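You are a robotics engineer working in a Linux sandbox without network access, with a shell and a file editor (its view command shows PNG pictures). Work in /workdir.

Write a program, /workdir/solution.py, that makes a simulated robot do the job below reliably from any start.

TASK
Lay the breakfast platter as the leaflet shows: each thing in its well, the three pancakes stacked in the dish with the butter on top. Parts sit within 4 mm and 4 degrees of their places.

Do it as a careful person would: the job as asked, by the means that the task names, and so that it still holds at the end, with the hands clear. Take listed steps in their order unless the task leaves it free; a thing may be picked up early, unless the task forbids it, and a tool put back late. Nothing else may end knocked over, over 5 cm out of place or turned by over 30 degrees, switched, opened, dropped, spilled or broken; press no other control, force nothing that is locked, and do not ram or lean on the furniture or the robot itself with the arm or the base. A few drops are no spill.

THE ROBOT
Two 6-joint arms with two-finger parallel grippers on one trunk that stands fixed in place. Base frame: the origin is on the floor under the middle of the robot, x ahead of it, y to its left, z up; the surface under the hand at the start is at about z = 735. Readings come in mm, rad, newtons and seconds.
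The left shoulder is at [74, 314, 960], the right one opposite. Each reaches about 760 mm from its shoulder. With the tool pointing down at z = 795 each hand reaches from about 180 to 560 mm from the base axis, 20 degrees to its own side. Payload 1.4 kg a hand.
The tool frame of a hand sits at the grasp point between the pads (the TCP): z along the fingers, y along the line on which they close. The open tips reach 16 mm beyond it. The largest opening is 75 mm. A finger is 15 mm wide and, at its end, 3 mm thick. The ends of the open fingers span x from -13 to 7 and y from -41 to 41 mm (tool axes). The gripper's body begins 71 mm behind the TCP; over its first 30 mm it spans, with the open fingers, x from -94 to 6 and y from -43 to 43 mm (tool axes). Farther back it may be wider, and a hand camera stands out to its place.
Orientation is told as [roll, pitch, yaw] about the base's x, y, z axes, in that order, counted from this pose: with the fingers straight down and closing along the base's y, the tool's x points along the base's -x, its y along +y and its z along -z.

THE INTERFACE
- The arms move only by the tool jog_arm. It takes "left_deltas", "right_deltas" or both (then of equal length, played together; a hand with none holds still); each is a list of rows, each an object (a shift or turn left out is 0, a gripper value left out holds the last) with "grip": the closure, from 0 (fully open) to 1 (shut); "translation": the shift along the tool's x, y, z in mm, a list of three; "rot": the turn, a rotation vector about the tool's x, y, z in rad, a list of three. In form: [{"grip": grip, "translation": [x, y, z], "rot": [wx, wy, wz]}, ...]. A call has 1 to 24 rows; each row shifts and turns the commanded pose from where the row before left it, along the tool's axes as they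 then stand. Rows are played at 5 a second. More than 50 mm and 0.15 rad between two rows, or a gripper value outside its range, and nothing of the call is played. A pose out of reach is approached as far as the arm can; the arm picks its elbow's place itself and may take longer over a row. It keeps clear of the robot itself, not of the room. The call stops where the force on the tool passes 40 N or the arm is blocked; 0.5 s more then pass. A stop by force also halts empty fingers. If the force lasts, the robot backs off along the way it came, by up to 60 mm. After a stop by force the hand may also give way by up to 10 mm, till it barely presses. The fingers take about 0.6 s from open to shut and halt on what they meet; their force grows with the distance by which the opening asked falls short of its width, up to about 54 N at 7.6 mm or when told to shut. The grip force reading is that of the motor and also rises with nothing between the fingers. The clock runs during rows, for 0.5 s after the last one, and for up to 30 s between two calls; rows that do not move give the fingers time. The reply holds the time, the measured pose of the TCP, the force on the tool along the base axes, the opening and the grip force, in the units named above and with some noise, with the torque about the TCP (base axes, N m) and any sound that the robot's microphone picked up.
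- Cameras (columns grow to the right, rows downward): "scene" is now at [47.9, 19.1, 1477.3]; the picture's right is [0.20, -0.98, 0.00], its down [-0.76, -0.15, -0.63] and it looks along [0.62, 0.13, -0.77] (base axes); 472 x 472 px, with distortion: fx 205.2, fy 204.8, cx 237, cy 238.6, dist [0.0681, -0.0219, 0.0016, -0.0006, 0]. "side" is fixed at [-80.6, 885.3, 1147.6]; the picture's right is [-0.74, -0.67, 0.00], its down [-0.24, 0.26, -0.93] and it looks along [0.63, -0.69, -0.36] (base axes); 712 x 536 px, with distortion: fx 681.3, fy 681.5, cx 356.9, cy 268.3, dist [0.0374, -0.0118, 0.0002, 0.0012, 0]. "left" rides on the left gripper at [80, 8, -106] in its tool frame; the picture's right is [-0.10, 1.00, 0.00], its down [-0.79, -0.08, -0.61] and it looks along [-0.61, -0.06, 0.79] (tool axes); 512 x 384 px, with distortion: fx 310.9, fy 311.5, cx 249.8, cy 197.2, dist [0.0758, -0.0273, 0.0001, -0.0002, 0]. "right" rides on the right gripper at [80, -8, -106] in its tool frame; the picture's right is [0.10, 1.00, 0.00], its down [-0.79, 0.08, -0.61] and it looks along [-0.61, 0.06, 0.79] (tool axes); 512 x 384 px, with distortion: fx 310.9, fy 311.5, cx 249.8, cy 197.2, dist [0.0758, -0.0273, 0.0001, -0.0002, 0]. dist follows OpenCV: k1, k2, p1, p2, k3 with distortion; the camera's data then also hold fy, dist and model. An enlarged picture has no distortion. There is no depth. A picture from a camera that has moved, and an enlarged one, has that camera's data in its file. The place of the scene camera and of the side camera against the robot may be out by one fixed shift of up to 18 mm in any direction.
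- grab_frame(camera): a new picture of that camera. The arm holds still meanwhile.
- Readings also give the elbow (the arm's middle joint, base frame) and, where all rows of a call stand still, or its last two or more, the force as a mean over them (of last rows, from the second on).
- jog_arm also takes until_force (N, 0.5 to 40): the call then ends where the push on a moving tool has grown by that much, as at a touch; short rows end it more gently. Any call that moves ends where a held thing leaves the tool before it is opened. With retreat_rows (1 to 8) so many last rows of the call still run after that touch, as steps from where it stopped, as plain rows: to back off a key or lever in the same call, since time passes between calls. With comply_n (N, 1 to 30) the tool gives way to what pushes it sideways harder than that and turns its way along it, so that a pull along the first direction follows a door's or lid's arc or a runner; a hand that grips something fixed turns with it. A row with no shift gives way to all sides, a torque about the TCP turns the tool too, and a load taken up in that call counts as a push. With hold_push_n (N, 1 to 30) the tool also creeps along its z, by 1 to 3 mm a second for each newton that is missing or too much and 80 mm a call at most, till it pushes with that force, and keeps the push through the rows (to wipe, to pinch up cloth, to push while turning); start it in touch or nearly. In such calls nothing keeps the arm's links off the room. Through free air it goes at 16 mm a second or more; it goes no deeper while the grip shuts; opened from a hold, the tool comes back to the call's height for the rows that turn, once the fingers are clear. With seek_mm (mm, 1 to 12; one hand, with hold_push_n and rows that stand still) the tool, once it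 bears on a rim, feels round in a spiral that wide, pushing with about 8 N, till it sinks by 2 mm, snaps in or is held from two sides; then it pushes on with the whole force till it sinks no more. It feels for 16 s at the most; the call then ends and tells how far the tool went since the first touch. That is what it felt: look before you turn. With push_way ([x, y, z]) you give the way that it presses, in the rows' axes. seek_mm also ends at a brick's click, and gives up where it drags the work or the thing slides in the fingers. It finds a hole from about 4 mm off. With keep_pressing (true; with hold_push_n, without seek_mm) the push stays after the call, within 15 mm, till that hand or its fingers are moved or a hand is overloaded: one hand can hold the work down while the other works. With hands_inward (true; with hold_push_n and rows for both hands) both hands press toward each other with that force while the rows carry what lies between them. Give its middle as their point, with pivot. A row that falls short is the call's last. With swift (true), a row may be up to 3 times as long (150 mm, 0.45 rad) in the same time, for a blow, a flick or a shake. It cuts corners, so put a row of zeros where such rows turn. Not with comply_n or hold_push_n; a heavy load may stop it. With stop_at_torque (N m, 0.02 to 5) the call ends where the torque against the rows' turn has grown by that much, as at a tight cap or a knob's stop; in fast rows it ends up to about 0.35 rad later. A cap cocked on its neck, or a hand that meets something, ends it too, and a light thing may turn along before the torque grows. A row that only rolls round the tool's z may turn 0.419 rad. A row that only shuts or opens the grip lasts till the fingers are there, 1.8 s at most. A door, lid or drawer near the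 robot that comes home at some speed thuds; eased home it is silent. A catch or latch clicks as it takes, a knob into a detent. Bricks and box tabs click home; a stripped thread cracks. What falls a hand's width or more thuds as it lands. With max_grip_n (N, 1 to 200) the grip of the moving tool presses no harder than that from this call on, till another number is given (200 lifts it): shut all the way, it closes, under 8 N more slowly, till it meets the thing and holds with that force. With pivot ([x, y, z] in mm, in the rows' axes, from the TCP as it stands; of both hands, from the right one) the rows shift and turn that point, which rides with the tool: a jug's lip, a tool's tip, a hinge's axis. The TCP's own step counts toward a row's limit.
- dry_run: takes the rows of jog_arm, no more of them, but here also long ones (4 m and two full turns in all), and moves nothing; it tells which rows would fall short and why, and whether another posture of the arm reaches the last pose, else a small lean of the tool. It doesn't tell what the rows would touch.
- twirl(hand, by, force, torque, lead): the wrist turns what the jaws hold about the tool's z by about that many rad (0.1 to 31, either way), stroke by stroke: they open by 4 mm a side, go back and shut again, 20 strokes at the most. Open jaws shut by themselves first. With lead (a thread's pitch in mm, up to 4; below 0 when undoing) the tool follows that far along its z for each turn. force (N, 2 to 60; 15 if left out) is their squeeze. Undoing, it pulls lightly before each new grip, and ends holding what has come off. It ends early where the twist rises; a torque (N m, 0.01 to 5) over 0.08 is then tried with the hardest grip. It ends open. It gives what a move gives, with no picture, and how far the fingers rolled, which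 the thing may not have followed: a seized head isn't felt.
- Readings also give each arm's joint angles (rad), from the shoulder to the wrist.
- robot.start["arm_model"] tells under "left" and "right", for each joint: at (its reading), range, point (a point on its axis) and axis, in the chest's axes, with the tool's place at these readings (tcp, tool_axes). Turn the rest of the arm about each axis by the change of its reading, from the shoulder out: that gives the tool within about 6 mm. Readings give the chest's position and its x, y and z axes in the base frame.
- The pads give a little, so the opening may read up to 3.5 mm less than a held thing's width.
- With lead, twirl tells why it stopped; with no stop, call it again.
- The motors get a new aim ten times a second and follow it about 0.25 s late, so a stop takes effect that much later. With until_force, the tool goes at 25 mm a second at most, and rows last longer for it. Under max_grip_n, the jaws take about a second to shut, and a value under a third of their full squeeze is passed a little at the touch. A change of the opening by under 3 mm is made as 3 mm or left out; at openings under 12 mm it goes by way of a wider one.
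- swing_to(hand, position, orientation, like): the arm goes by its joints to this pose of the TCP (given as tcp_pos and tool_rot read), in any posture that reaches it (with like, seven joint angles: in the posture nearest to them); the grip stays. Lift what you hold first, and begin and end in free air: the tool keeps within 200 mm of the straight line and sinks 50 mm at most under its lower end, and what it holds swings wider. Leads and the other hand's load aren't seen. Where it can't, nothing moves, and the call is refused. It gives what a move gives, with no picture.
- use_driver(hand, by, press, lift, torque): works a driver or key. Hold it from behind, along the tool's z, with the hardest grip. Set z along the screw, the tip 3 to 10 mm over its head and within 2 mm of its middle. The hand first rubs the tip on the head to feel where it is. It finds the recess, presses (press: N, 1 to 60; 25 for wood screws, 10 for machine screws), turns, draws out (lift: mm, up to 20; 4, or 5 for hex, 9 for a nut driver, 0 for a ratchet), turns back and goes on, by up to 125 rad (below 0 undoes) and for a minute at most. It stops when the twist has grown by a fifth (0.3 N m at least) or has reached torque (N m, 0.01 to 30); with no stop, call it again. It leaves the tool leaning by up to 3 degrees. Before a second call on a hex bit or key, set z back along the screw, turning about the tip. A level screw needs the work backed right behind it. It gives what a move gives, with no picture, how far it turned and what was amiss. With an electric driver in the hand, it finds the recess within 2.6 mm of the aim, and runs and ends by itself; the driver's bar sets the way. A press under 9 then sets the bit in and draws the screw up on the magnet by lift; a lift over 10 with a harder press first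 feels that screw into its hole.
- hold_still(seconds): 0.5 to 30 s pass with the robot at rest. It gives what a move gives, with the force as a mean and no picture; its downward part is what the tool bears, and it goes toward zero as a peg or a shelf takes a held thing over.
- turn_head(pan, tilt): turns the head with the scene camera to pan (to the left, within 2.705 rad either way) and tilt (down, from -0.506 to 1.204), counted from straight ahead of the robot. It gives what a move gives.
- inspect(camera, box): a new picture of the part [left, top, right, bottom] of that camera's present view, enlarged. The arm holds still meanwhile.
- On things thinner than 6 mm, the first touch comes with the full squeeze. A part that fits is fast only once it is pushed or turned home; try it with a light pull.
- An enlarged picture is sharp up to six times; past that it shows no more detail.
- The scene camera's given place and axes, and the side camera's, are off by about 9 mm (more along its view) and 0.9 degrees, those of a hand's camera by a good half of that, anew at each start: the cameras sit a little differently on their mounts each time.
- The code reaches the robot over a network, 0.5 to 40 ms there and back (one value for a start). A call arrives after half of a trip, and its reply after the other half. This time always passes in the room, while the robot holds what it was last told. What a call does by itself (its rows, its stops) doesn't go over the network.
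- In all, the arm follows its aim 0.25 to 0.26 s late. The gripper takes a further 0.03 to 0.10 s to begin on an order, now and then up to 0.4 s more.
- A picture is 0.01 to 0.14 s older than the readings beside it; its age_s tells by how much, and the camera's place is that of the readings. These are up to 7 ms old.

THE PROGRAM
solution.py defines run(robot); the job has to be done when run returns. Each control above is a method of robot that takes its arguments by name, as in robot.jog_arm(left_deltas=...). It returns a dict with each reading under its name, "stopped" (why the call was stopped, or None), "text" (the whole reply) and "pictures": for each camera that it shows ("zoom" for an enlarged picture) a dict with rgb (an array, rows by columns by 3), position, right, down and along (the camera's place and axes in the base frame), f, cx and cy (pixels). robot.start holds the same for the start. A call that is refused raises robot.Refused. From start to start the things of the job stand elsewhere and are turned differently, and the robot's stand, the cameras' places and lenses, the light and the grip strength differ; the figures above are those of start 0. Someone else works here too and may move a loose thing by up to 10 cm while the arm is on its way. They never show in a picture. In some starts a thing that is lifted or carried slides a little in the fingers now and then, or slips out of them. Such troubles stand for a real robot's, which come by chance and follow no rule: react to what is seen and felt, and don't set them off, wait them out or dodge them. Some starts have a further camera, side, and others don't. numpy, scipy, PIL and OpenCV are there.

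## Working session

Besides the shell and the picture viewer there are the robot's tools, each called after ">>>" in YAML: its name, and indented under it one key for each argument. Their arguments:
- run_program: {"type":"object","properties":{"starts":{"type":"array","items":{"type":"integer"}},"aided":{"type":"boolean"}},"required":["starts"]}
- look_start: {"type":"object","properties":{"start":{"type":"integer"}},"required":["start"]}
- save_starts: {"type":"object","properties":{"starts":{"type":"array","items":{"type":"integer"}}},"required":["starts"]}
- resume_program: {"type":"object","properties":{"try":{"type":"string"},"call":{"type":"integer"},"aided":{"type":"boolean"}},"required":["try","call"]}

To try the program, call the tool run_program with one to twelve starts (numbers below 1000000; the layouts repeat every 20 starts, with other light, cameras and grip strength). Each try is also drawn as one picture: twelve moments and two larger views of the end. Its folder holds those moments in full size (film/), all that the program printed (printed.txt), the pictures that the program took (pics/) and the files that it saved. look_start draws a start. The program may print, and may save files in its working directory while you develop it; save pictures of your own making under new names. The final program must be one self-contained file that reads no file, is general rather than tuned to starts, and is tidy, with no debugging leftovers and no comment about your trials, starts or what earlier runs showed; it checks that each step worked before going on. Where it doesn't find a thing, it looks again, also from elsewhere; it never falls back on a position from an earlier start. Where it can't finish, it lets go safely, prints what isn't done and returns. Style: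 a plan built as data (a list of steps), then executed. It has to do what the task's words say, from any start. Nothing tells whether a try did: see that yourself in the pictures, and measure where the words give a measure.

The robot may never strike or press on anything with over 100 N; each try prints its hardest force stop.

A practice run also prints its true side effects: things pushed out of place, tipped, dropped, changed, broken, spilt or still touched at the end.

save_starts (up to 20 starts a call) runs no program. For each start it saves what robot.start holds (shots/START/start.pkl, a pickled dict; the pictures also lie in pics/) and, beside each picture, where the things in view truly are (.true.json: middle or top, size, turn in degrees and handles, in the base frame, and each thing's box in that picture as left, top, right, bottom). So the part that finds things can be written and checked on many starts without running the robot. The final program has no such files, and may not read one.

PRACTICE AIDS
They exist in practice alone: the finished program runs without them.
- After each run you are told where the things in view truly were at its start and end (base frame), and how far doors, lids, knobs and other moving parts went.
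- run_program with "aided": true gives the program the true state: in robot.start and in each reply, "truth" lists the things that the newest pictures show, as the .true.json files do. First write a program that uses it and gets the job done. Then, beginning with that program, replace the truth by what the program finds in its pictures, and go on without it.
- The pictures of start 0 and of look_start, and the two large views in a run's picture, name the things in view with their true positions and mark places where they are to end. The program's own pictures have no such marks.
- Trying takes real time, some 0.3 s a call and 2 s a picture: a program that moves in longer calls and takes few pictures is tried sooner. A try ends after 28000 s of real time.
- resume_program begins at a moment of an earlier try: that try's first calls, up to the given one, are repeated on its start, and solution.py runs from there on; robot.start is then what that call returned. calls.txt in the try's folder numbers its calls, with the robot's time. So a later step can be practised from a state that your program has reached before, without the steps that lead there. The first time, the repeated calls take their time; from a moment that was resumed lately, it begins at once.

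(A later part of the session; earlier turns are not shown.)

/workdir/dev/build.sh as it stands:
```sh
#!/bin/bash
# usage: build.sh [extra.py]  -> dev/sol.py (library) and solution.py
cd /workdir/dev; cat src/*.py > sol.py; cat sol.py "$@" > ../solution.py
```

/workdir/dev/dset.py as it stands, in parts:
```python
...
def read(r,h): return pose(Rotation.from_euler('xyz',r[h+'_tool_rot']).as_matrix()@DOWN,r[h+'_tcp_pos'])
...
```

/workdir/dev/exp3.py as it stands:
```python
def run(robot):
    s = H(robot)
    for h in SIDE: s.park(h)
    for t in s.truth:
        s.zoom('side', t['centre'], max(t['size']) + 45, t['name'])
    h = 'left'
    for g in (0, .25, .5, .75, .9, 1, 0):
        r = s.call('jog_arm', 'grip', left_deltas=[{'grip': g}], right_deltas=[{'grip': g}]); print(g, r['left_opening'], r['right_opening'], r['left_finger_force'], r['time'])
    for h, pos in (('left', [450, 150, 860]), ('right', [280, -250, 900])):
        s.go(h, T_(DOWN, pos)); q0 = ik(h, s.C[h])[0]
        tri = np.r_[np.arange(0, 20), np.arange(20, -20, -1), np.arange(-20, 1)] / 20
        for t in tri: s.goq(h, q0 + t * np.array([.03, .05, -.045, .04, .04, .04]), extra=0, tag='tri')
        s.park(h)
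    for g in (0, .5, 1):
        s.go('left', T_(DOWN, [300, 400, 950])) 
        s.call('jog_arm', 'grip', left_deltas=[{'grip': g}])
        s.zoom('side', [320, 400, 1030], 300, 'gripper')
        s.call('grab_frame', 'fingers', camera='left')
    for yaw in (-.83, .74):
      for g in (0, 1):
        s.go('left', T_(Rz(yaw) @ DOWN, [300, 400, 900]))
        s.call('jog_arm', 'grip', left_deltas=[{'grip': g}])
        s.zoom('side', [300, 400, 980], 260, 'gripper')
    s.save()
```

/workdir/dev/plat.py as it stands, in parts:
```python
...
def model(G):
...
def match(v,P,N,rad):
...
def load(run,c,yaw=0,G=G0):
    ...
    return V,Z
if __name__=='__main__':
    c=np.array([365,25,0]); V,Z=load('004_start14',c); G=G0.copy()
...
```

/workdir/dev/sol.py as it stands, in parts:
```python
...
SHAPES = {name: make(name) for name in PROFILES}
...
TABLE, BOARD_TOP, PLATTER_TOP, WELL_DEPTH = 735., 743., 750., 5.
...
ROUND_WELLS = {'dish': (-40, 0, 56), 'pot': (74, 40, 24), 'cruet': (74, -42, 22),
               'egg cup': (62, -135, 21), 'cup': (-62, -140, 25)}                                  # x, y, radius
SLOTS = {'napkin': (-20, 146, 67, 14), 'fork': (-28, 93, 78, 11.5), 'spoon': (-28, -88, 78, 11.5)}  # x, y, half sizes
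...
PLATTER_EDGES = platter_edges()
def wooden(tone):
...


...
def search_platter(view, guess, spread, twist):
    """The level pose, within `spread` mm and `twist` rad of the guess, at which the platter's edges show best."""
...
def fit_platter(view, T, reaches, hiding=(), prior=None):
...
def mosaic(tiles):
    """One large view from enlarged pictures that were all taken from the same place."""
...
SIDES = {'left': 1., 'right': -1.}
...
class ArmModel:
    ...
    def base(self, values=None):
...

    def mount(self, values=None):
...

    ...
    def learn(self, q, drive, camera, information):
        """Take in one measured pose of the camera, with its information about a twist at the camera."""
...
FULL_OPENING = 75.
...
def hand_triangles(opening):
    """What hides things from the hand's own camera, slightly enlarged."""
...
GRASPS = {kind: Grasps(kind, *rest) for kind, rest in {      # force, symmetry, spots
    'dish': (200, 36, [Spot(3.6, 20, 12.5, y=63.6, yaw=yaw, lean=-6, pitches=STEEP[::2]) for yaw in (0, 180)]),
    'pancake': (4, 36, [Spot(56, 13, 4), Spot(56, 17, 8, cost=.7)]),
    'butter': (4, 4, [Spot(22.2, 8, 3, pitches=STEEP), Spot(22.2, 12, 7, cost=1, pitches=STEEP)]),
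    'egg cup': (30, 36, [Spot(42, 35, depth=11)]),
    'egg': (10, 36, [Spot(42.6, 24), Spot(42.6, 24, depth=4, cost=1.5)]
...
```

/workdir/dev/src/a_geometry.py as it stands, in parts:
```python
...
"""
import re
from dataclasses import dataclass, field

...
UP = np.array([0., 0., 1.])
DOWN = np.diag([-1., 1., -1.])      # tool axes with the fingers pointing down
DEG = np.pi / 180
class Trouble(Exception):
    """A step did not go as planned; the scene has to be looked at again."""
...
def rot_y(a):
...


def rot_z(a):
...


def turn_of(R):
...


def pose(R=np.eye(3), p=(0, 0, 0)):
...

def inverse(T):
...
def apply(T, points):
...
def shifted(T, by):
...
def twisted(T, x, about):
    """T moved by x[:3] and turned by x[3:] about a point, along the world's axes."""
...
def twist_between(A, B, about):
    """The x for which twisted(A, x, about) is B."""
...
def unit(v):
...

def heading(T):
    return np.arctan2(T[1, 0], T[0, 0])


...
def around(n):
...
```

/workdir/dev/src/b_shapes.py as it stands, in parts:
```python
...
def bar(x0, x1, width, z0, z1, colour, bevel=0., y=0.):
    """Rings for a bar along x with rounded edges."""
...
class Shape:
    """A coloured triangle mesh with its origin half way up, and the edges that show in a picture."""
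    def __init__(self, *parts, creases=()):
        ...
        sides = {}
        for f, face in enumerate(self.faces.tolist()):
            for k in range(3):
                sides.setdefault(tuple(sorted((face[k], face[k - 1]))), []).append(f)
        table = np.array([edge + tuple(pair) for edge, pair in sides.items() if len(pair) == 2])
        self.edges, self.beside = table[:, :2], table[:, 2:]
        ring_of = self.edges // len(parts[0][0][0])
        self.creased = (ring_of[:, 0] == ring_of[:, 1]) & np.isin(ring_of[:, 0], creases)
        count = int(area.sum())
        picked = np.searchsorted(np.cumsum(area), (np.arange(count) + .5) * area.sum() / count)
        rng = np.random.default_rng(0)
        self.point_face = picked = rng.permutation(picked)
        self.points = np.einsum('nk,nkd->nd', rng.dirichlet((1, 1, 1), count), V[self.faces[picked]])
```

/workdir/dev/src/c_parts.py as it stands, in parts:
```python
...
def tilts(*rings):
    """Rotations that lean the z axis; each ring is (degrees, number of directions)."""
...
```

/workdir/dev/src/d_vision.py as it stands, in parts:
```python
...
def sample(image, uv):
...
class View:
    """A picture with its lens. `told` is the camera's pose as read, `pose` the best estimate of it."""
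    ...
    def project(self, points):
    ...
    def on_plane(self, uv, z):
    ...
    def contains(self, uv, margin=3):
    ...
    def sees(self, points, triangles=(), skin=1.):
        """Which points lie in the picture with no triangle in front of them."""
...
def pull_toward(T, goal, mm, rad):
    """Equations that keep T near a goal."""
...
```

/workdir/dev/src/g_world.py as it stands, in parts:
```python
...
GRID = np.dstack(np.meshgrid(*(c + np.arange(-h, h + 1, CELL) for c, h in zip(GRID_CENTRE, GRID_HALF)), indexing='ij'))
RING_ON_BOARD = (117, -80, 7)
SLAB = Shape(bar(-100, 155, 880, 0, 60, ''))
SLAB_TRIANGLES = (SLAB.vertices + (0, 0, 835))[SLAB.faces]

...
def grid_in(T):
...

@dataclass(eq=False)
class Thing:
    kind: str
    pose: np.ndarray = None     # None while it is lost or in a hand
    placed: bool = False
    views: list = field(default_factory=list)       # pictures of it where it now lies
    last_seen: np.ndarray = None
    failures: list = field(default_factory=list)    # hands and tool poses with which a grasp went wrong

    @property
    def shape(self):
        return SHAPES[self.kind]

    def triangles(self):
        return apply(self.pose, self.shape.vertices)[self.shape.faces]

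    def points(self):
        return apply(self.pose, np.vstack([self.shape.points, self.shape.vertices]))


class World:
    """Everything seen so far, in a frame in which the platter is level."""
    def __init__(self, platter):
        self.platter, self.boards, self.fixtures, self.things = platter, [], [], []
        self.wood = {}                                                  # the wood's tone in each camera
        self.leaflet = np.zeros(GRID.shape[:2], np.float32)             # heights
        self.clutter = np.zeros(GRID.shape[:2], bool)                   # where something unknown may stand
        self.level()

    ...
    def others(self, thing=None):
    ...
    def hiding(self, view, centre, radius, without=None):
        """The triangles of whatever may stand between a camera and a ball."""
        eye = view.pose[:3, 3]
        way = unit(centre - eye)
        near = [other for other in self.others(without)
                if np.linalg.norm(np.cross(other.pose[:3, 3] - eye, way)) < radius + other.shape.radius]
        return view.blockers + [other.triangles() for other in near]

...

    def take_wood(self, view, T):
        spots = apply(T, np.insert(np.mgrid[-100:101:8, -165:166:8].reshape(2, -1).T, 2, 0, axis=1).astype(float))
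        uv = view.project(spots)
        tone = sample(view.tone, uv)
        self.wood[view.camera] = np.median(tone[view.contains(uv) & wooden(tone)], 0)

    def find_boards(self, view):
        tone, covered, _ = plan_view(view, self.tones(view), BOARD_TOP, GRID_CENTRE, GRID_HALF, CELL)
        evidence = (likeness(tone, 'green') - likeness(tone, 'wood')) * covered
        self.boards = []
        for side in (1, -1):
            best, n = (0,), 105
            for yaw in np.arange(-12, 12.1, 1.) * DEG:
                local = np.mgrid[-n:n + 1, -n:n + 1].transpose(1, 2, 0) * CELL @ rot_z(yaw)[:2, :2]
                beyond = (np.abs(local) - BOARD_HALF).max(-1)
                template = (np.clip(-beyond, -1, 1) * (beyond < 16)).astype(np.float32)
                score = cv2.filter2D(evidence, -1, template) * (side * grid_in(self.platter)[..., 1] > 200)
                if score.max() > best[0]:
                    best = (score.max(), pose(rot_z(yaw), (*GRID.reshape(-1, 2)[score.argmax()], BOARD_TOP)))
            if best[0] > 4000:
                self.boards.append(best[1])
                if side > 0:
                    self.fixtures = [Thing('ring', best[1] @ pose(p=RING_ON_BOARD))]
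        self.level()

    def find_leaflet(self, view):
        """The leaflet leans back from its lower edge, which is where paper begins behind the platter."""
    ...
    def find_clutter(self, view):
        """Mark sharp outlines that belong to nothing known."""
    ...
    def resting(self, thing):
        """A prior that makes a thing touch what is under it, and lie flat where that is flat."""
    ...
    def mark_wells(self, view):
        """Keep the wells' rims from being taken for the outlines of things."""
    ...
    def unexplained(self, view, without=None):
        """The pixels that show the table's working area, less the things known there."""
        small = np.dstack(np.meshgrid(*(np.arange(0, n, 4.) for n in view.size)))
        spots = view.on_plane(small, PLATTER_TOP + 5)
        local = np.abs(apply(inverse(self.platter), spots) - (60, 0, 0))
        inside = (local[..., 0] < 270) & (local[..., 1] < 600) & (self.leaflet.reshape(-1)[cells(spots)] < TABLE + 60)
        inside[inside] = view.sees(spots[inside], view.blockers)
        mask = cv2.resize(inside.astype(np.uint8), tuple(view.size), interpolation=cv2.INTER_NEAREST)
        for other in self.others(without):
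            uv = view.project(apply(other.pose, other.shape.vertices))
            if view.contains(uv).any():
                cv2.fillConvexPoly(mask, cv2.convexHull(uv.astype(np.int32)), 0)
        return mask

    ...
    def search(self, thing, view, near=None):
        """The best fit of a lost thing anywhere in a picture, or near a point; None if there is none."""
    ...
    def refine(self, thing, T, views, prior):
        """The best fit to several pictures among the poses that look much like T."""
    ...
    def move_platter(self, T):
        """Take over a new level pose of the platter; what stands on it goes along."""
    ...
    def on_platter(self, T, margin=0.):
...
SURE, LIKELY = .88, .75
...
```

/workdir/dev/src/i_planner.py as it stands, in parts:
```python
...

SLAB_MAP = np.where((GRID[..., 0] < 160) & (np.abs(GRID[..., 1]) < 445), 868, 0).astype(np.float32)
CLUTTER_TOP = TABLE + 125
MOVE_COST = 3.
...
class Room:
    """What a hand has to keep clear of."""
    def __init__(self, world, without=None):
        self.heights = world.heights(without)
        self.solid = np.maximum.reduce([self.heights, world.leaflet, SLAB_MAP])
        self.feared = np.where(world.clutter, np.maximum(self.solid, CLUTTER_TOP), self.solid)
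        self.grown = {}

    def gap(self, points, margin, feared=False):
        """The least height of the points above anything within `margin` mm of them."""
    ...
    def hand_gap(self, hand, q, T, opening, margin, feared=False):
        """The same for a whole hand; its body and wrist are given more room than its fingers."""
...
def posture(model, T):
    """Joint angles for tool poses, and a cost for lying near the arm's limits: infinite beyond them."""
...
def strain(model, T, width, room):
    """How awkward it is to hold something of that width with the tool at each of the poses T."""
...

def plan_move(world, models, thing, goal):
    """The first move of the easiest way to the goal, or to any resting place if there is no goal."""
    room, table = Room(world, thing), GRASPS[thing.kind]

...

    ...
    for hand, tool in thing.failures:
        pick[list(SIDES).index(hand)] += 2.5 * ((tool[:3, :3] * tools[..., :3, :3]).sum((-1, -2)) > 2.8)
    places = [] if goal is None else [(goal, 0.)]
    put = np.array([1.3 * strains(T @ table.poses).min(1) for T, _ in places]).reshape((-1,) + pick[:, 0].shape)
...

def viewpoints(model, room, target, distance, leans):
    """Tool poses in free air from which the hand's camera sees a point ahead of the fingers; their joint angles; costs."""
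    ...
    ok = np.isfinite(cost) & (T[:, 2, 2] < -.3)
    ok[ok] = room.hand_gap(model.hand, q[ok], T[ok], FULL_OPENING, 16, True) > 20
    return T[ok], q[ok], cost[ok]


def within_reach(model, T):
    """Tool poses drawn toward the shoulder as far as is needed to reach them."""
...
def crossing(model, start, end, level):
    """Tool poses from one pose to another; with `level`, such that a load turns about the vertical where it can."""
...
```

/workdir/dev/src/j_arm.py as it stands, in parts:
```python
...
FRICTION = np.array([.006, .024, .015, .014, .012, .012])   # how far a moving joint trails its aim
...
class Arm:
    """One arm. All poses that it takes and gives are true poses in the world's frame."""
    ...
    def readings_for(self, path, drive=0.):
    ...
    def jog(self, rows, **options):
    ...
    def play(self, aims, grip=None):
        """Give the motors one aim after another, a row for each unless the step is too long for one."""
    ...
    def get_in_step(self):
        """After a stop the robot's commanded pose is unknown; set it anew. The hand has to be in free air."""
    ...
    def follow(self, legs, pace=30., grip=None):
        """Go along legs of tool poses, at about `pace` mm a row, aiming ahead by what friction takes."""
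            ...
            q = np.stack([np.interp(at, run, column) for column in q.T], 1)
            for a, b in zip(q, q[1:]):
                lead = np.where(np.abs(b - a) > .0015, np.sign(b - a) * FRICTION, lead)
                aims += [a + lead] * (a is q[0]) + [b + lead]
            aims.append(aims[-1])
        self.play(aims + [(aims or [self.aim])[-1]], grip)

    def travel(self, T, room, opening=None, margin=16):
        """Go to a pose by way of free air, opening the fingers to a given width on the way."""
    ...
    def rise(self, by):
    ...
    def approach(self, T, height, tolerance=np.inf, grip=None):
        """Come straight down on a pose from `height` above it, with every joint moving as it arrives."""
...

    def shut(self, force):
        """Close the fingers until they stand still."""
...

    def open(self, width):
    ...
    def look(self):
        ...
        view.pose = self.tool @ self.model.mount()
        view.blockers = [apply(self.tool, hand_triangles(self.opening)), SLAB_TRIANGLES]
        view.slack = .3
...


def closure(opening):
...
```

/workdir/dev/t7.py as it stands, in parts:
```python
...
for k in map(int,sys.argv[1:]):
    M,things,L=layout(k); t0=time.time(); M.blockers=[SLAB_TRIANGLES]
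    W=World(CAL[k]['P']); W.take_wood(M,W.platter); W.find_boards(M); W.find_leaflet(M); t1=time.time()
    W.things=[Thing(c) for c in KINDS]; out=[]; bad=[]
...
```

```bash
cd /workdir/dev; python - <<'E'
s=open('src/j_arm.py').read()
s=s.replace("""            for a, b in zip(q, q[1:]):
                lead = np.where(np.abs(b - a) > .0015, np.sign(b - a) * FRICTION, lead)
                aims += [a + lead] * (a is q[0]) + [b + lead]
            aims.append(aims[-1])
""","""            for here, step in zip(q, np.diff(np.vstack([q[1] - 2 * (q[1] - q[0]), q]), axis=0)):
                lead = np.where(np.abs(step) > .0015, np.sign(step) * FRICTION, lead)
                aims.append(here + lead)
""").replace("np.diff(np.vstack([q[1] - 2 * (q[1] - q[0]), q]), axis=0)","np.gradient(q, axis=0)")
s=s.replace("view.blockers = [apply(self.tool, hand_triangles(self.opening)), SLAB_TRIANGLES]","view.blockers = [apply(self.tool, hand_triangles(self.opening))]")
open('src/j_arm.py','w').write(s)
s=open('src/g_world.py').read()
s=s.replace("SLAB = Shape(bar(-100, 155, 880, 0, 60, ''))\nSLAB_TRIANGLES = (SLAB.vertices + (0, 0, 835))[SLAB.faces]","SHAPES['slab'] = Shape(bar(-100, 155, 880, 0, 60, ''))     # the plate on which the arms stand\nSLAB_CENTRE = np.array([0., 0., 835.])")
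s=s.replace("        self.wood = {} ","        self.slab = Thing('slab', pose(p=SLAB_CENTRE))\n        self.wood = {} ")
s=s.replace("return view.blockers + [other.triangles() for other in near]","return view.blockers + [other.triangles() for other in near + [self.slab]]")
s=s.replace("view.sees(spots[inside], view.blockers)","view.sees(spots[inside], view.blockers + [self.slab.triangles()])")
open('src/g_world.py','w').write(s)
s=open('src/b_shapes.py').read()
s=s.replace("count = int(area.sum())","count = int(min(area.sum(), 40000))")
open('src/b_shapes.py','w').write(s)
s=open('src/i_planner.py').read()
s=s.replace("SLAB_MAP = np.where((GRID[..., 0] < 160) & (np.abs(GRID[..., 1]) < 445), 868, 0).astype(np.float32)\n","")
s=s.replace("        self.solid = np.maximum.reduce([self.heights, world.leaflet, SLAB_MAP])","""        slab = (np.abs(grid_in(world.slab.pose)) < (160, 445)).all(-1) * np.float32(world.slab.pose[2, 3] + 33)
        self.solid = np.maximum.reduce([self.heights, world.leaflet, slab])""")
s=s.replace("def plan_move(world, models, thing, goal):\n    \"\"\"The first move of the easiest way to the goal, or to any resting place if there is no goal.\"\"\"","def plan_move(world, models, thing, goal, ready=None):\n    \"\"\"The first move of the easiest way to the goal, or to any resting place if there is no goal.\n\n    `ready` is a hand that hovers over the thing, with its tool's pose; grasps close to that are preferred.\n    \"\"\"")
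s=s.replace("""        pick[list(SIDES).index(hand)] += 2.5 * ((tool[:3, :3] * tools[..., :3, :3]).sum((-1, -2)) > 2.8)
""","""        pick[list(SIDES).index(hand)] += 2.5 * (angle_between(tool, tools) < .45)
    if ready is not None:
        pick[list(SIDES).index(ready[0])] -= np.maximum(1.2 - 2 * angle_between(ready[1], tools), 0)
""")
s=s.replace("def viewpoints(model, room, target, distance, leans):","def viewpoints(model, room, target, distance, leans, margin=16):").replace("FULL_OPENING, 16, True) > 20","FULL_OPENING, margin, True) > margin")
open('src/i_planner.py','w').write(s)
s=open('src/a_geometry.py').read()
s=s.replace("def heading(T):","def angle_between(A, B):\n    return np.arccos(np.clip(((A[..., :3, :3] * B[..., :3, :3]).sum((-1, -2)) - 1) / 2, -1, 1))\n\n\ndef heading(T):")
open('src/a_geometry.py','w').write(s)
t=open('t7.py').read(); t=t.replace("; M.blockers=[SLAB_TRIANGLES]",""); open('t7.py','w').write(t)
E
cat > src/k_plan.py <<'E'


# ---------------------------------------------------------------- the plan

@dataclass(eq=False)
class Step:
    """Put a thing of this kind over the middle of a well or slot."""
    kind: str
    well: str
    height: float = 0.          # of its bottom above the well's floor
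    sinks: float = WELL_DEPTH   # how far it goes into a close fit
    attitude: np.ndarray = field(default_factory=lambda: np.eye(3))
    thing: Thing = None


PLAN = [
    Step('dish', 'dish'),
    Step('pancake', 'dish', 9.9, sinks=0),
    Step('pancake', 'dish', 33.9, sinks=0),
    Step('pancake', 'dish', 57.9, sinks=0),
    Step('butter', 'dish', 81.9, sinks=0),
    Step('egg cup', 'egg cup'),
    Step('cruet', 'cruet'),
    Step('pot', 'pot'),
    Step('egg', 'egg cup', 26.5, sinks=0),
    Step('lid', 'pot', 34, sinks=6),
    Step('cup', 'cup', attitude=rot_z(-np.pi / 2)),
    Step('napkin', 'napkin', sinks=0, attitude=rot_y(np.pi / 2)),
    Step('spoon', 'spoon'),
    Step('fork', 'fork'),
]
E
cat > src/l_job.py <<'E'


# ---------------------------------------------------------------- doing the job

HEAD_TILT = 1.05
SEARCH_ORDER = ('dish', 'cup', 'napkin', 'pot', 'lid', 'egg cup', 'pancake', 'butter', 'spoon', 'fork', 'cruet', 'egg')
FOUND = .5


def log(*a): pass


class Job:
    def __init__(self, robot):
        self.robot, self.world, self.head = robot, None, np.eye(4)
        self.arms = {hand: Arm(robot, hand) for hand in SIDES}
        self.models = {hand: arm.model for hand, arm in self.arms.items()}
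        self.steps = [replace(step) for step in PLAN]

    # -- getting ready

    def park(self, arm):
        if not arm.parked:
            side = SIDES[arm.hand]
            T = arm.model.base() @ pose(rot_z(.9 * side) @ DOWN, (220, 540 * side, 980))
            if self.world is None:
                arm.follow([crossing(arm.model, arm.tool, T, False)])
            else:
                arm.travel(T, Room(self.world), margin=25)
            arm.parked = True

    def use(self, hand):
        """Hand out an arm, with the other one out of its way."""
        self.park(next(arm for arm in self.arms.values() if arm.hand != hand))
        return self.arms[hand]

    def overview(self):
        """The whole table in one sharp picture from the head."""
        for arm in self.arms.values():
            self.park(arm)
        lens = self.robot.start['pictures']['scene']
        size = int(.62 * lens['f'])
        corners = [(int(lens['cx'] + i * (size - 4)), int(lens['cy'] + .42 * lens['f'] - j * (size - 4)))
                   for j in (1, 1.6) for i in (-1.5, -.5, .5)]
        view = mosaic([View(self.robot.inspect(camera='scene', box=[u, v, u + size, v + size])['pictures']['zoom'], 'scene')
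                       for u, v in corners])
        view.pose, view.slack = self.head @ view.told, 1.5
        return view

    def prepare(self):
        self.robot.turn_head(pan=0., tilt=HEAD_TILT)
        for _ in range(3):
            view = self.overview()
            fit = fit_platter(view, search_platter(view, pose(p=(430, 0, PLATTER_TOP)), 200, 15 * DEG), (6, 4, 3, 2, 1.5, 1, 1))
            if fit.match[0] > .7:
                break
        else:
            raise Trouble('the platter is not to be seen')
        centre = view.on_plane(view.project(fit.pose[:3, 3]), PLATTER_TOP)
        self.world = world = World(pose(rot_z(heading(fit.pose)), centre))
        self.head = world.platter @ inverse(fit.pose)
        view.pose = self.head @ view.told
        world.slab.pose = shifted(world.slab.pose, view.pose[:3, 3] - view.told[:3, 3])
        world.take_wood(view, world.platter)
        world.find_boards(view)
        world.find_leaflet(view)
        world.things = sorted((Thing(step.kind) for step in self.steps), key=lambda thing: SEARCH_ORDER.index(thing.kind))
        for thing in world.things:
            self.spot(thing, view)
        world.find_clutter(view)
        for hand in SIDES:
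            self.calibrate(self.use(hand))
        world.slab.pose = pose(p=SLAB_CENTRE + np.mean([model.values[0, :3] for model in self.models.values()], 0))

    def calibrate(self, arm, count=10):
        """Learn the arm's errors from pictures of the platter, taken in postures as unlike as can be."""
        world, room = self.world, Room(self.world)
        spots = apply(world.platter, np.array([(0., 0, 0), (-40, 90, 0), (-40, -90, 0), (40, 90, 0), (40, -90, 0)]))
        options = [viewpoints(arm.model, room, spot, 265, tilts((0, 1), (18, 6), (36, 10)), 45) for spot in spots]
        T, q, cost = (np.concatenate(column) for column in zip(*options))
        q, novelty, waiting, tones = q * (2, 1.5, 1, 1, 1.5, .7), 2 - cost + T[:, 2, 2] * -.1, [], []
        for _ in range(count + 6):
            chosen = novelty.argmax()
            novelty = np.minimum(novelty, np.linalg.norm(q - q[chosen], axis=1) - .3 * cost)
            novelty[chosen] = -np.inf
            arm.travel(T[chosen], room, FULL_OPENING, 45)
            waiting.append((arm.look(), arm.q, arm.aim - arm.q))
            for sighting in waiting[::-1]:
                view, joints, drive = sighting
                view.pose = arm.model.tool(joints, drive) @ arm.model.mount()
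                view.blockers = []
                fit = fit_platter(view, search_platter(view, world.platter, 60, 9 * DEG), (8, 6, 5, 4, 3, 2, 1.5, 1, .7))
                if fit.match[0] < .75 or fit.sight[0] < .2:
                    break
                waiting.remove(sighting)
                tones.append(wood_tone(view, fit.pose))
                log('cal', arm.hand, fit.pose[:3, 3] - world.platter[:3, 3])
                lever = np.eye(6)
                lever[:3, 3:] = np.cross(np.eye(3), view.pose[:3, 3] - fit.pose[:3, 3])
                arm.model.learn(joints, drive, world.platter @ inverse(fit.pose) @ view.pose, lever.T @ fit.information @ lever)
            if len(tones) >= count:
                break
        if len(tones) < 5:
            raise Trouble(f'the {arm.hand} camera does not make out the platter')
        world.wood[arm.hand] = np.median(tones, 0)

    # -- finding and measuring

    def spot(self, thing, view, near=None):
        """Search a picture for a lost thing."""
        world = self.world
        world.mark_wells(view)
        fit = world.search(thing, view, near)
        if fit is not None and fit.grade > .3:
            fit = world.refine(thing, fit.pose, [view], world.resting(thing))
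        log('spot', thing.kind, fit and (fit.pose[:3, 3], fit.grade))
        if fit is not None and fit.grade > FOUND:
            view.slack = 2.
            thing.pose, thing.views = fit.pose, [view]
        return thing.pose is not None

    def lose(self, thing):
        if thing.pose is not None:
            thing.last_seen = thing.pose[:3, 3]
        thing.pose, thing.views, thing.placed = None, [], False

    def find(self, thing):
        """Look for a lost thing from the head, then with the hands' cameras, nearest to where it last was first."""
        world = self.world
        if self.spot(thing, self.overview()):
            return
        x, y = world.platter[:2, 3]
        spots = [np.array([max(x + dx, 200), y + dy, BOARD_TOP]) for dx in (-170, 10, 170) for dy in range(-450, 451, 180)]
        origin = thing.last_seen if thing.last_seen is not None else np.array([0, y + 400 * (1 if thing.kind in LEFT_KINDS else -1), 0])
        for spot in sorted(spots, key=lambda spot: np.linalg.norm((spot - origin)[:2])):
            view = self.look_at(spot, 300)
            if view is not None and self.spot(thing, view):
                return
        raise Trouble(f'the {thing.kind} is nowhere to be seen')

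    def look_at(self, point, distance, unlike=(), thing=None):
        """A hand's picture of a point: from straight above, or from a direction unlike those of some earlier pictures."""
        room, best = Room(self.world), (np.inf,)
        for hand, arm in self.arms.items():
            T, _, cost = viewpoints(arm.model, room, point, distance, tilts((0, 1), (15, 6), (30, 10), (45, 12), (58, 14)))
            eyes = (T @ arm.model.mount())[:, :3, 3]
            way = unit(eyes - point)
            cost = cost + arm.parked * .6 + (3 * np.max([np.abs(way @ unit(view.pose[:3, 3] - point)) for view in unlike], 0) ** 2
                                             if unlike else 3 * (1 - way[:, 2]))
            sightline = point + way[:, None] * np.arange(36, 150, 4)[:, None] + 8 * UP
            cost += 3 * (Room(self.world, thing).gap(sightline, 14) < 0)
            if len(cost) and cost.min() < best[0]:
                best = (cost.min(), hand, T[cost.argmin()])
        if np.isfinite(best[0]):
            arm = self.use(best[1])
            arm.travel(best[2], room, FULL_OPENING)
            view = arm.look()
            self.anchor(arm, view)
            return view

    def anchor(self, arm, view):
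        """Where a hand's picture shows the platter, let that correct the hand's pose, or the platter's if it has moved."""
        world = self.world
        hiding = view.blockers + [thing.triangles() for thing in world.others() if world.on_platter(thing.pose, 60)]
        if view.sees(apply(world.platter, PLATTER_EDGES[0]), hiding).sum() < 60:
            return
        start = world.platter
        fit = fit_platter(view, start, (5, 4, 3, 2, 1.5, 1, .7), hiding, lambda T: pull_toward(T, start, 2.5, .25 * DEG))
        if fit.match[0] < .55:
            start = search_platter(view, world.platter, 110, 21 * DEG)
            other = fit_platter(view, start, (5, 4, 3, 2, 1.5, 1, .7), hiding, lambda T: pull_toward(T, start, 3, .6 * DEG))
            if other.match[0] < .7:
                log('no anchor', fit.match, other.match)
                return
            fit = other
        change = twist_between(world.platter, fit.pose, fit.pose[:3, 3])
        log('anchor', change[:3], change[3:] / DEG, fit.match[0], fit.sight[0])
        if np.linalg.norm(change[:2]) > 4 or abs(change[5]) > 1.2 * DEG:
            world.move_platter(fit.pose)
        correction = world.platter @ inverse(fit.pose)
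        arm.offset, view.pose = correction @ arm.offset, correction @ view.pose
        view.blockers = [apply(correction, triangles) for triangles in view.blockers]
        if arm.load is not None:
            arm.load.pose = arm.tool @ arm.held

    def measure(self, thing, view):
        """Bring a thing's pose up to date with a hand's picture of it."""
        world = self.world
        world.mark_wells(view)
        prior = world.resting(thing)
        fit = world.fit(thing, thing.pose, [view], (6, 4, 3, 2, 1.5, 1), prior)
        if fit.grade < LIKELY:
            other = world.search(thing, view, thing.pose[:3, 3])
            fit = other if other is not None and other.merit > fit.merit else fit
        if fit.grade < .4:
            self.lose(thing)
            raise Trouble(f'the {thing.kind} is not where it was')
        views = thing.views[-2:] + [view]
        joint = world.refine(thing, fit.pose, views, prior)
        if len(views) > 1 and (joint.match[-1] < fit.match[0] - .15 or min(joint.match) < .4):
            views = [view]
            joint = world.refine(thing, fit.pose, views, prior)
        log('measure', thing, joint)
        view.slack = 1.5
        thing.pose, thing.views = joint.pose, views

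    def study(self, thing):
        """One picture does not tell which way an egg points: take more, from other sides."""
        for _ in range(3):
            if sum(view.camera != 'scene' for view in thing.views) >= 2:
                break
            view = self.look_at(thing.pose[:3, 3], 190, thing.views, thing)
            if view is None:
                break
            self.measure(thing, view)

    def measure_held(self, arm, view):
        """Measure how the load sits in the fingers."""
        world, thing, tool, expected = self.world, arm.load, arm.tool, arm.load.pose
        pads = apply(tool, np.array([0, 0, 8.]))
        world.mark_wells(view)

        def fit_from(start):
            def prior(T):
                weights = np.diag(1 / np.array([2.5, 1, 2, 1.2 * DEG, 4 * DEG, 1.2 * DEG])) @ np.kron(np.eye(2), tool[:3, :3].T)
                lever = np.eye(6)
                lever[:3, 3:] = np.cross(np.eye(3), T[:3, 3] - pads)
                return weights @ lever, weights @ twist_between(T, start, pads)
            return world.fit(thing, start, [view], (4, 3, 2, 1.5, 1, 1), prior)
        fit = fit_from(expected)
        if fit.grade < LIKELY:
            slips = [np.r_[tool[:3, :3] @ (x, 0, z), tool[:3, 1] * a * DEG] for x in (-5, 0, 5) for z in (0, 6) for a in (-24, -12, 0, 12, 24)]
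            other = max((fit_from(twisted(expected, slip, pads)) for slip in slips), key=lambda fit: fit.merit)
            fit = other if other.merit > fit.merit + .1 else fit
        change = twist_between(expected, fit.pose, pads)
        log('held', thing, fit, change[:3] @ tool[:3, :3], change[3:] @ tool[:3, :3] / DEG)
        if fit.grade > .3:
            thing.pose, arm.held = fit.pose, inverse(tool) @ fit.pose

    # -- moving things

    def below(self, step):
        """The step whose thing this step's thing rests on, if any."""
        earlier = [other for other in self.steps[:self.steps.index(step)] if other.well == step.well]
        return earlier[-1] if earlier else None

    def place_of(self, step):
        x, y = {**ROUND_WELLS, **SLOTS}[step.well][:2]
        z = step.height - WELL_DEPTH - (SHAPES[step.kind].vertices @ step.attitude[2]).min()
        return self.world.platter @ pose(step.attitude, (x, y, z))

    def goal(self, step):
        """Where to aim: what goes into or onto another thing follows that thing's small offset."""
        T, below = self.place_of(step), self.below(step)
        if below is not None:
            share = .5 if step.well == 'dish' else 1.
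            T = shifted(T, share * (below.thing.pose - self.place_of(below))[:3, 3] * (1, 1, 0))
        return T

    def error(self, step):
        """How far a step's thing is from its place: a shift in mm and a turn in degrees."""
        T, place = step.thing.pose, self.place_of(step)
        if step.kind in ('napkin', 'pancake'):
            angle = np.arccos(min(abs(T[:3, 2] @ place[:3, 2]), 1))
        else:
            angle = angle_between(T, place @ symmetries(step.kind, 360)).min()
        return (T - place)[:3, 3], angle / DEG

    def in_place(self, step):
        shift, angle = self.error(step)
        return np.linalg.norm(shift) < 3.2 and angle < 3.2

    def hover(self, arm, T, room, least, opening):
        """A pose above T at which the hand is clear of everything."""
        for height in range(least, 200, 10):
            above = within_reach(arm.model, shifted(T, height * UP))
            if room.hand_gap(arm.hand, posture(arm.model, above)[0], above, opening, 6) > 10:
                break
        return above

    def pick(self, thing, goal):
        """Look at a thing from close by, take it, and return the move that this begins."""
        world, ready = self.world, None
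        for looks in range(5):
            if thing.kind == 'egg':
                self.study(thing)
            move = plan_move(world, self.models, thing, goal, ready)
            arm, T = self.use(move.hand), thing.pose @ move.grasp
            if ready and ready[0] == move.hand and angle_between(arm.tool, T) < .3 and np.linalg.norm((T - arm.tool)[:2, 3]) < 30:
                break
            room = Room(world)
            arm.travel(self.hover(arm, T, room, 55, FULL_OPENING), room, FULL_OPENING)
            view, ready = arm.look(), (move.hand, arm.tool)
            if world.on_platter(thing.pose):
                self.anchor(arm, view)
            self.measure(thing, view)
        else:
            raise Trouble(f'no steady view of the {thing.kind}')
        room, q = Room(world, thing), posture(arm.model, T)[0]
        opening = next((move.width + spare for spare, margin in ((22, 6), (18, 3), (13, 2), (9, 2))
                        if room.hand_gap(arm.hand, q, T, move.width + spare, margin) > .8), move.width + 7)
        thing.failures.append((arm.hand, T))
        height = (self.hover(arm, T, Room(world), 20, opening) - T)[2, 3]
        miss = arm.approach(T, height, 2.5, closure(opening))
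        arm.shut(GRASPS[thing.kind].force)
        log('pick', thing.kind, move.hand, move.cost, move.final, 'tilt', np.arccos(-T[2, 2]) / DEG, 'miss', miss, 'opening', arm.opening, arm.reply[arm.hand + '_finger_force'])
        if not move.width - 5.5 < arm.opening < move.width + 6:
            raise Trouble(f'the fingers did not close on the {thing.kind} as expected')
        thing.failures.pop()
        off = inverse(arm.tool) @ T
        arm.load, arm.held = thing, pose(rot_y(turn_of(off)[1]), off[:3, 3] * (1, 0, 1)) @ move.held
        thing.views, thing.placed = [], False
        arm.rise(25)
        return move

    def release_pose(self, arm, target, width, room):
        """The tool's pose that brings the load to the target, turned as suits the arm best."""
        T = target @ symmetries(arm.load.kind, 72) @ inverse(arm.held)
        cost = strain(arm.model, T, width, room) + arm.looked * np.minimum(3 * angle_between(arm.tool, T), 1.5)
        if not np.isfinite(cost).any():
            raise Trouble(f'the {arm.load.kind} cannot be put down as it is held')
        return T[cost.argmin()]

    def put(self, move, step):
        arm, world = self.arms[move.hand], self.world
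        thing, arm.looked = arm.load, False
        for _ in range(3):
            room = Room(world, thing)
            T = self.release_pose(arm, self.goal(step) if move.final else move.target, move.width, room)
            if arm.looked and angle_between(arm.tool, T) < .2 and np.linalg.norm((T - arm.tool)[:2, 3]) < 20:
                break
            arm.travel(shifted(T, 30 * UP), room)
            view, arm.looked = arm.look(), True
            self.anchor(arm, view)
            self.measure_held(arm, view)
        if move.final and step.sinks:
            self.seat(arm, T, step.sinks)
        else:
            miss = arm.approach(shifted(T, 5 * UP), 22, 1.2)
            arm.sink(4.5)
            log('put', miss, (arm.tool - T)[:3, 3])
        thing.pose = arm.tool @ arm.held
        q = posture(arm.model, T)[0]
        spare = next((spare for spare in (16, 12, 8) if room.hand_gap(arm.hand, q, T, move.width + spare, 3) > .8), 5)
        arm.open(move.width + spare)
        log('opened', (arm.tool - T)[:3, 3])
        arm.rise((self.hover(arm, T, Room(world), 55, FULL_OPENING) - T)[2, 3])
        if not arm.in_step:
            arm.get_in_step()
        arm.open(FULL_OPENING)
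        view = arm.look()
        self.anchor(arm, view)
        self.measure(thing, view)
        if thing.kind == 'egg':
            self.study(thing)

    def seat(self, arm, T, depth):
        """Lower the load into a close fit, feeling for it if it lands on the rim."""
        miss = arm.approach(shifted(T, (depth + 3) * UP), 20, .7)
        arm.sink(depth + 5)
        log('seat', miss, (arm.tool - T)[:3, 3])
        if (arm.tool - T)[2, 3] > 1.5:
            arm.jog([{}, {}], hold_push_n=6, seek_mm=4, push_way=(-arm.command[2, :3]).tolist())
            arm.in_step = False
            log('seek', (arm.tool - T)[:3, 3], arm.reply['text'][:300])

    def carry_out(self, step):
        if step.thing is None:
            free = [thing for thing in self.world.things if thing.kind == step.kind and all(thing is not other.thing for other in self.steps)]
            step.thing = min(free, key=lambda thing: np.inf if thing.pose is None else np.linalg.norm((thing.pose - self.place_of(step))[:3, 3]))
        thing = step.thing
        for _ in range(6):
            try:
                if thing.pose is None:
                    self.find(thing)
                if self.in_place(step):
                    return True
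                self.put(self.pick(thing, self.goal(step)), step)
                log('error', step.kind, *self.error(step))
            except Trouble as trouble:
                print(f'{step.kind}: {trouble}')
                self.recover()
        return False

    def recover(self):
        for arm in self.arms.values():
            if not arm.parked:
                if arm.load is not None:
                    self.lose(arm.load)
                arm.open(min(arm.opening + 14, FULL_OPENING))
                arm.rise(60)
                if not arm.in_step:
                    arm.get_in_step()


LEFT_KINDS = ('dish', 'pancake', 'butter', 'egg cup', 'egg')


def symmetries(kind, steps):
    """Turns about a thing's own axis that make no difference to the job."""
    count = len(GRASPS[kind].poses)
    return np.array([pose(rot_z(a)) for a in around(steps if count > 4 else count)])


def run(robot):
    job = Job(robot)
    job.prepare()
    for step in job.steps:
        job.carry_out(step)
    for arm in job.arms.values():
        job.park(arm)
E
python - <<'E'
s=open('/workdir/dev/src/a_geometry.py').read()
s=s.replace("import re\nfrom dataclasses import dataclass, field","from dataclasses import dataclass, field, replace")
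open('/workdir/dev/src/a_geometry.py','w').write(s)
s=open('/workdir/dev/src/g_world.py').read()
a=s.index("    def take_wood"); b=s.index("    def find_boards")
s=s[:a]+s[b:]
s=s.replace("@dataclass(eq=False)\nclass Thing","""def wood_tone(view, platter):
    uv = view.project(apply(platter, np.insert(np.mgrid[-100:101:8., -165:166:8.].reshape(2, -1).T, 2, 0, axis=1)))
    tone = sample(view.tone, uv)
    return np.median(tone[view.contains(uv) & wooden(tone)], 0)


@dataclass(eq=False)
class Thing""")
open('/workdir/dev/src/g_world.py','w').write(s)
s=open('/workdir/dev/src/l_job.py').read()
s=s.replace("world.take_wood(view, world.platter)","world.wood['scene'] = wood_tone(view, world.platter)")
s=s.replace("waiting.remove(sighting)","waiting.pop()")
open('/workdir/dev/src/l_job.py','w').write(s)
s=open('/workdir/dev/t7.py').read().replace("W.take_wood(M,W.platter)","W.wood['scene']=wood_tone(M,W.platter)"); open('/workdir/dev/t7.py','w').write(s)
s=open('/workdir/dev/src/j_arm.py').read()
s=s.replace("    def shut(self, force):",'''    def sink(self, by):
        """Go on downward after an approach."""
        start = self.model.tool(self.q, self.lead)
        path = np.array([shifted(start, -z * UP) for z in np.linspace(0, by, int(by / 2.5) + 2)])
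        q = np.array([self.model.readings_for(T, self.lead) for T in path])
        self.play(list(self.aim + q[1:] - q[0]) + [self.aim + q[-1] - q[0]])

    def shut(self, force):''')
open('/workdir/dev/src/j_arm.py','w').write(s)
E
cat > hook.py <<'E'


# ---- dev hook
import pickle, time, traceback, sys
np.set_printoptions(precision=1, suppress=True, linewidth=220)
CALLS = []; LINES = []
def fmt(a):
    if isinstance(a, Thing): return a.kind
    if isinstance(a, Fit): return 'p%s z%s g%.2f m%s s%s' % (a.pose[:3, 3], np.array2string(a.pose[:3, 2], precision=2), a.grade, ','.join('%.2f' % x for x in a.match), ','.join('%.2f' % x for x in a.sight))
    if isinstance(a, (float, np.floating)): return '%.2f' % a
    if isinstance(a, tuple): return ' '.join(map(fmt, a))
    return str(a)
def log(*a): LINES.append('[%d] ' % len(CALLS) + ' '.join(map(fmt, a)))
_print = print
def print(*a): log('PRINT', *a); _print(*a)
class Spy:
    def __init__(s, robot): s.r = robot; s.start = robot.start; s.Refused = robot.Refused
    def __getattr__(s, name):
        def call(**k):
            try: r = getattr(s.r, name)(**k)
            except s.r.Refused as e: CALLS.append((name, k, {'refused': str(e)})); raise
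            d = dict(r); d['pictures'] = {c: dict(p, rgb=cv2.imencode('.png', np.ascontiguousarray(p['rgb']))[1]) for c, p in (r.get('pictures') or {}).items()}
            CALLS.append((name, k, d)); return r
        return call
_run = run
def run(robot):
    t0 = time.time()
    try: _run(Spy(robot))
    except Exception: log(traceback.format_exc()); _print(traceback.format_exc()[-900:])
    log('end', 'real %.0f' % (time.time() - t0))
    if not getattr(robot, 'replay', False):
        pickle.dump((dict(robot.start), CALLS), open('calls.pkl', 'wb')); open('log.txt', 'w').write('\n'.join(LINES) + '\n')
E
bash build.sh hook.py; python -c "import sys; sys.path.insert(0,'/workdir'); import solution"; ls -t ../runs | head -3
```

```text
009_start35
009_start34
009_start33
```

>>> run_program:
  starts: [1]

```text
start 1: the program ran to its end; ended at 106 s after 39 calls; force stops 0; side effects: none; picture: runs/010_start1/film.png
truly, at the start (base frame, mm): breakfast platter middle [415.0, 25.0, 742.0], turned -90.0 degrees; blue pancake dish middle [497.0, 385.0, 756.0], turned -48.0 degrees; mini pancake middle [347.0, 433.0, 755.0], turned -93.0 degrees; mini pancake middle [336.0, 341.0, 755.0], turned -23.0 degrees; mini pancake middle [261.0, 487.0, 754.0], turned -85.0 degrees; butter cube middle [246.0, 271.0, 750.0], turned 105.0 degrees; white egg cup middle [431.0, 250.0, 762.0], turned 62.0 degrees; boiled egg middle [340.0, 221.0, 763.0], turned 46.0 degrees; blue coffee cup middle [515.0, -236.0, 772.0], turned -122.0 degrees; corked syrup cruet middle [390.0, -387.0, 788.0], turned 31.0 degrees; white jam pot middle [547.0, -414.0, 763.0], turned -60.0 degrees; jam pot lid middle [322.0, -392.0, 756.0], turned 85.0 degrees; rolled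 red napkin middle [341.0, -206.0, 759.0], turned -92.0 degrees; dessert fork middle [339.0, -266.0, 751.0], turned -90.0 degrees; egg spoon middle [337.0, -322.0, 751.0], turned -94.0 degrees; green prep board middle [400.0, -296.0, 739.0], turned -92.0 degrees
truly, at the end (base frame, mm): breakfast platter middle [415.0, 25.0, 742.0], turned -90.0 degrees; blue pancake dish middle [497.0, 385.0, 756.0], turned -48.0 degrees; mini pancake middle [347.0, 433.0, 755.0], turned -93.0 degrees; mini pancake middle [336.0, 341.0, 755.0], turned -23.0 degrees; mini pancake middle [261.0, 487.0, 754.0], turned -85.0 degrees; butter cube middle [246.0, 271.0, 750.0], turned 105.0 degrees; white egg cup middle [431.0, 250.0, 762.0], turned 62.0 degrees; boiled egg middle [340.0, 221.0, 763.0], turned 46.0 degrees; blue coffee cup middle [515.0, -236.0, 772.0], turned -122.0 degrees; corked syrup cruet middle [390.0, -387.0, 788.0], turned 31.0 degrees; white jam pot middle [547.0, -414.0, 763.0], turned -60.0 degrees; jam pot lid middle [322.0, -392.0, 756.0], turned 85.0 degrees; rolled red napkin middle [341.0, -206.0, 759.0], turned -92.0 degrees; dessert fork middle [339.0, -266.0, 751.0], turned -90.0 degrees; egg spoon middle [337.0, -322.0, 751.0], turned -94.0 degrees; green prep board middle [381.0, 357.0, 746.0], turned -93.0 degrees
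le "solution.py", line 1505, in use
    self.park(next(arm for arm in self.arms.values() if arm.hand != hand))
    ~~~~~~~~~^^^^^^^^^^^^^^^^^^^^^^^^^^^^^^^^^^^^^^^^^^^^^^^^^^^^^^^^^^^^^
  File "solution.py", line 1500, in park
    arm.travel(T, Room(self.world), margin=25)
    ~~~~~~~~~~^^^^^^^^^^^^^^^^^^^^^^^^^^^^^^^^
  File "solution.py", line 1385, in travel
    self.follow(legs, 36 if load is None else 28, None if opening is None else closure(opening))
    ~~~~~~~~~~~^^^^^^^^^^^^^^^^^^^^^^^^^^^^^^^^^^^^^^^^^^^^^^^^^^^^^^^^^^^^^^^^^^^^^^^^^^^^^^^^^
  File "solution.py", line 1378, in follow
    self.play(aims + [(aims or [self.aim])[-1]], grip)
    ~~~~~~~~~^^^^^^^^^^^^^^^^^^^^^^^^^^^^^^^^^^^^^^^^^
  File "solution.py", line 1355, in play
    raise Trouble(f'the {self.hand} arm stopped: {self.reply["stopped"] or "out of reach"}')
<run_path>.Trouble: the left arm stopped: out of reach
```

```bash
cd /workdir/runs/010_start1; ls; cat log.txt | head -40 | cut -c1-200; python - <<'E'
import pickle
s,C=pickle.load(open('calls.pkl','rb'))
print(C[-1][2]['text'][:900]); print(len(C[-1][1]['left_deltas']))
E
```

```text
calls.txt
film
film.png
pics
printed.txt
solution.pycat: log.txt: No such file or directory
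Traceback (most recent call last):
  File "<stdin>", line 2, in <module>
FileNotFoundError: [Errno 2] No such file or directory: 'calls.pkl'
```

```bash
cd /workdir/dev; sed -i "s/if not getattr(robot, 'replay', False):/if not REPLAY:/; s/^CALLS = \[\]; LINES = \[\]/CALLS = []; LINES = []; REPLAY = False/" hook.py; bash build.sh hook.py; tail -4 ../runs/010_start1/calls.txt | cut -c1-600; cat > replay.py <<'E'
"""python replay.py RUNDIR [ncalls]: run the present code on the logged replies"""
import sys,pickle,cv2,os,glob
sys.path.insert(0,'/workdir')
class Stop(BaseException): pass
class Fake:
    class Refused(Exception): pass
    def __init__(s,d,n=10**9):
        s.start,s.calls=pickle.load(open(glob.glob(f'/workdir/runs/{d}*')[0]+'/calls.pkl','rb')); s.i=0; s.n=min(n,len(s.calls))
    def __getattr__(s,name):
        def call(**k):
            if s.i>=s.n: raise Stop()
            n,k0,r=s.calls[s.i]
            if n!=name: print('DIVERGED at',s.i,n,name); raise Stop()
            s.i+=1
            if 'refused' in r: raise s.Refused(r['refused'])
            return dict(r,pictures={c:dict(p,rgb=cv2.imdecode(p['rgb'],1)) for c,p in r['pictures'].items()})
        return call
def replay(d,n=10**9,own=True):
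    """returns (module namespace, dict of frames' locals by function name)"""
    src=open(glob.glob(f'/workdir/runs/{d}*')[0]+'/solution.py' if own else '/workdir/solution.py').read()
    import types; S=types.ModuleType('S'); sys.modules['S']=S; exec(compile(src,'S','exec'),S.__dict__); S.REPLAY=True; fr={}
    try: S.run(Fake(d,n))
    except Stop as e:
        tb=e.__traceback__
        while tb: fr[tb.tb_frame.f_code.co_name]=tb.tb_frame.f_locals; tb=tb.tb_next
    return S,fr
if __name__=='__main__':
    S,fr=replay(sys.argv[1],int(sys.argv[2]) if len(sys.argv)>2 else 10**9,False); print('\n'.join(S.LINES))
E
```

```text
36 99.8 s jog_arm
37 104.9 s jog_arm
38 105.0 s grab_frame
39 106.3 s jog_arm
```

>>> run_program:
  starts: [1]

```text
start 1: the program ran to its end; ended at 108 s after 39 calls; force stops 0; side effects: none; picture: runs/011_start1/film.png
truly, at the start (base frame, mm): breakfast platter middle [415.0, 25.0, 742.0], turned -90.0 degrees; blue pancake dish middle [497.0, 385.0, 756.0], turned -48.0 degrees; mini pancake middle [347.0, 433.0, 755.0], turned -93.0 degrees; mini pancake middle [336.0, 341.0, 755.0], turned -23.0 degrees; mini pancake middle [261.0, 487.0, 754.0], turned -85.0 degrees; butter cube middle [246.0, 271.0, 750.0], turned 105.0 degrees; white egg cup middle [431.0, 250.0, 762.0], turned 62.0 degrees; boiled egg middle [340.0, 221.0, 763.0], turned 46.0 degrees; blue coffee cup middle [515.0, -236.0, 772.0], turned -122.0 degrees; corked syrup cruet middle [390.0, -387.0, 788.0], turned 31.0 degrees; white jam pot middle [547.0, -414.0, 763.0], turned -60.0 degrees; jam pot lid middle [322.0, -392.0, 756.0], turned 85.0 degrees; rolled red napkin middle [341.0, -206.0, 759.0], turned -92.0 degrees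; dessert fork middle [339.0, -266.0, 751.0], turned -90.0 degrees; egg spoon middle [337.0, -322.0, 751.0], turned -94.0 degrees; green prep board middle [400.0, -296.0, 739.0], turned -92.0 degrees
truly, at the end (base frame, mm): breakfast platter middle [415.0, 25.0, 742.0], turned -90.0 degrees; blue pancake dish middle [497.0, 385.0, 756.0], turned -48.0 degrees; mini pancake middle [347.0, 433.0, 755.0], turned -93.0 degrees; mini pancake middle [336.0, 341.0, 755.0], turned -23.0 degrees; mini pancake middle [261.0, 487.0, 754.0], turned -85.0 degrees; butter cube middle [246.0, 271.0, 750.0], turned 105.0 degrees; white egg cup middle [431.0, 250.0, 762.0], turned 62.0 degrees; boiled egg middle [340.0, 221.0, 763.0], turned 46.0 degrees; blue coffee cup middle [515.0, -236.0, 772.0], turned -122.0 degrees; corked syrup cruet middle [390.0, -387.0, 788.0], turned 31.0 degrees; white jam pot middle [547.0, -414.0, 763.0], turned -60.0 degrees; jam pot lid middle [322.0, -392.0, 756.0], turned 85.0 degrees; rolled red napkin middle [341.0, -206.0, 759.0], turned -92.0 degrees; dessert fork middle [339.0, -266.0, 751.0], turned -90.0 degrees; egg spoon middle [337.0, -322.0, 751.0], turned -94.0 degrees; green prep board middle [381.0, 357.0, 746.0], turned -93.0 degrees
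le "solution.py", line 1505, in use
    self.park(next(arm for arm in self.arms.values() if arm.hand != hand))
    ~~~~~~~~~^^^^^^^^^^^^^^^^^^^^^^^^^^^^^^^^^^^^^^^^^^^^^^^^^^^^^^^^^^^^^
  File "solution.py", line 1500, in park
    arm.travel(T, Room(self.world), margin=25)
    ~~~~~~~~~~^^^^^^^^^^^^^^^^^^^^^^^^^^^^^^^^
  File "solution.py", line 1385, in travel
    self.follow(legs, 36 if load is None else 28, None if opening is None else closure(opening))
    ~~~~~~~~~~~^^^^^^^^^^^^^^^^^^^^^^^^^^^^^^^^^^^^^^^^^^^^^^^^^^^^^^^^^^^^^^^^^^^^^^^^^^^^^^^^^
  File "solution.py", line 1378, in follow
    self.play(aims + [(aims or [self.aim])[-1]], grip)
    ~~~~~~~~~^^^^^^^^^^^^^^^^^^^^^^^^^^^^^^^^^^^^^^^^^
  File "solution.py", line 1355, in play
    raise Trouble(f'the {self.hand} arm stopped: {self.reply["stopped"] or "out of reach"}')
<run_path>.Trouble: the left arm stopped: out of reach
```

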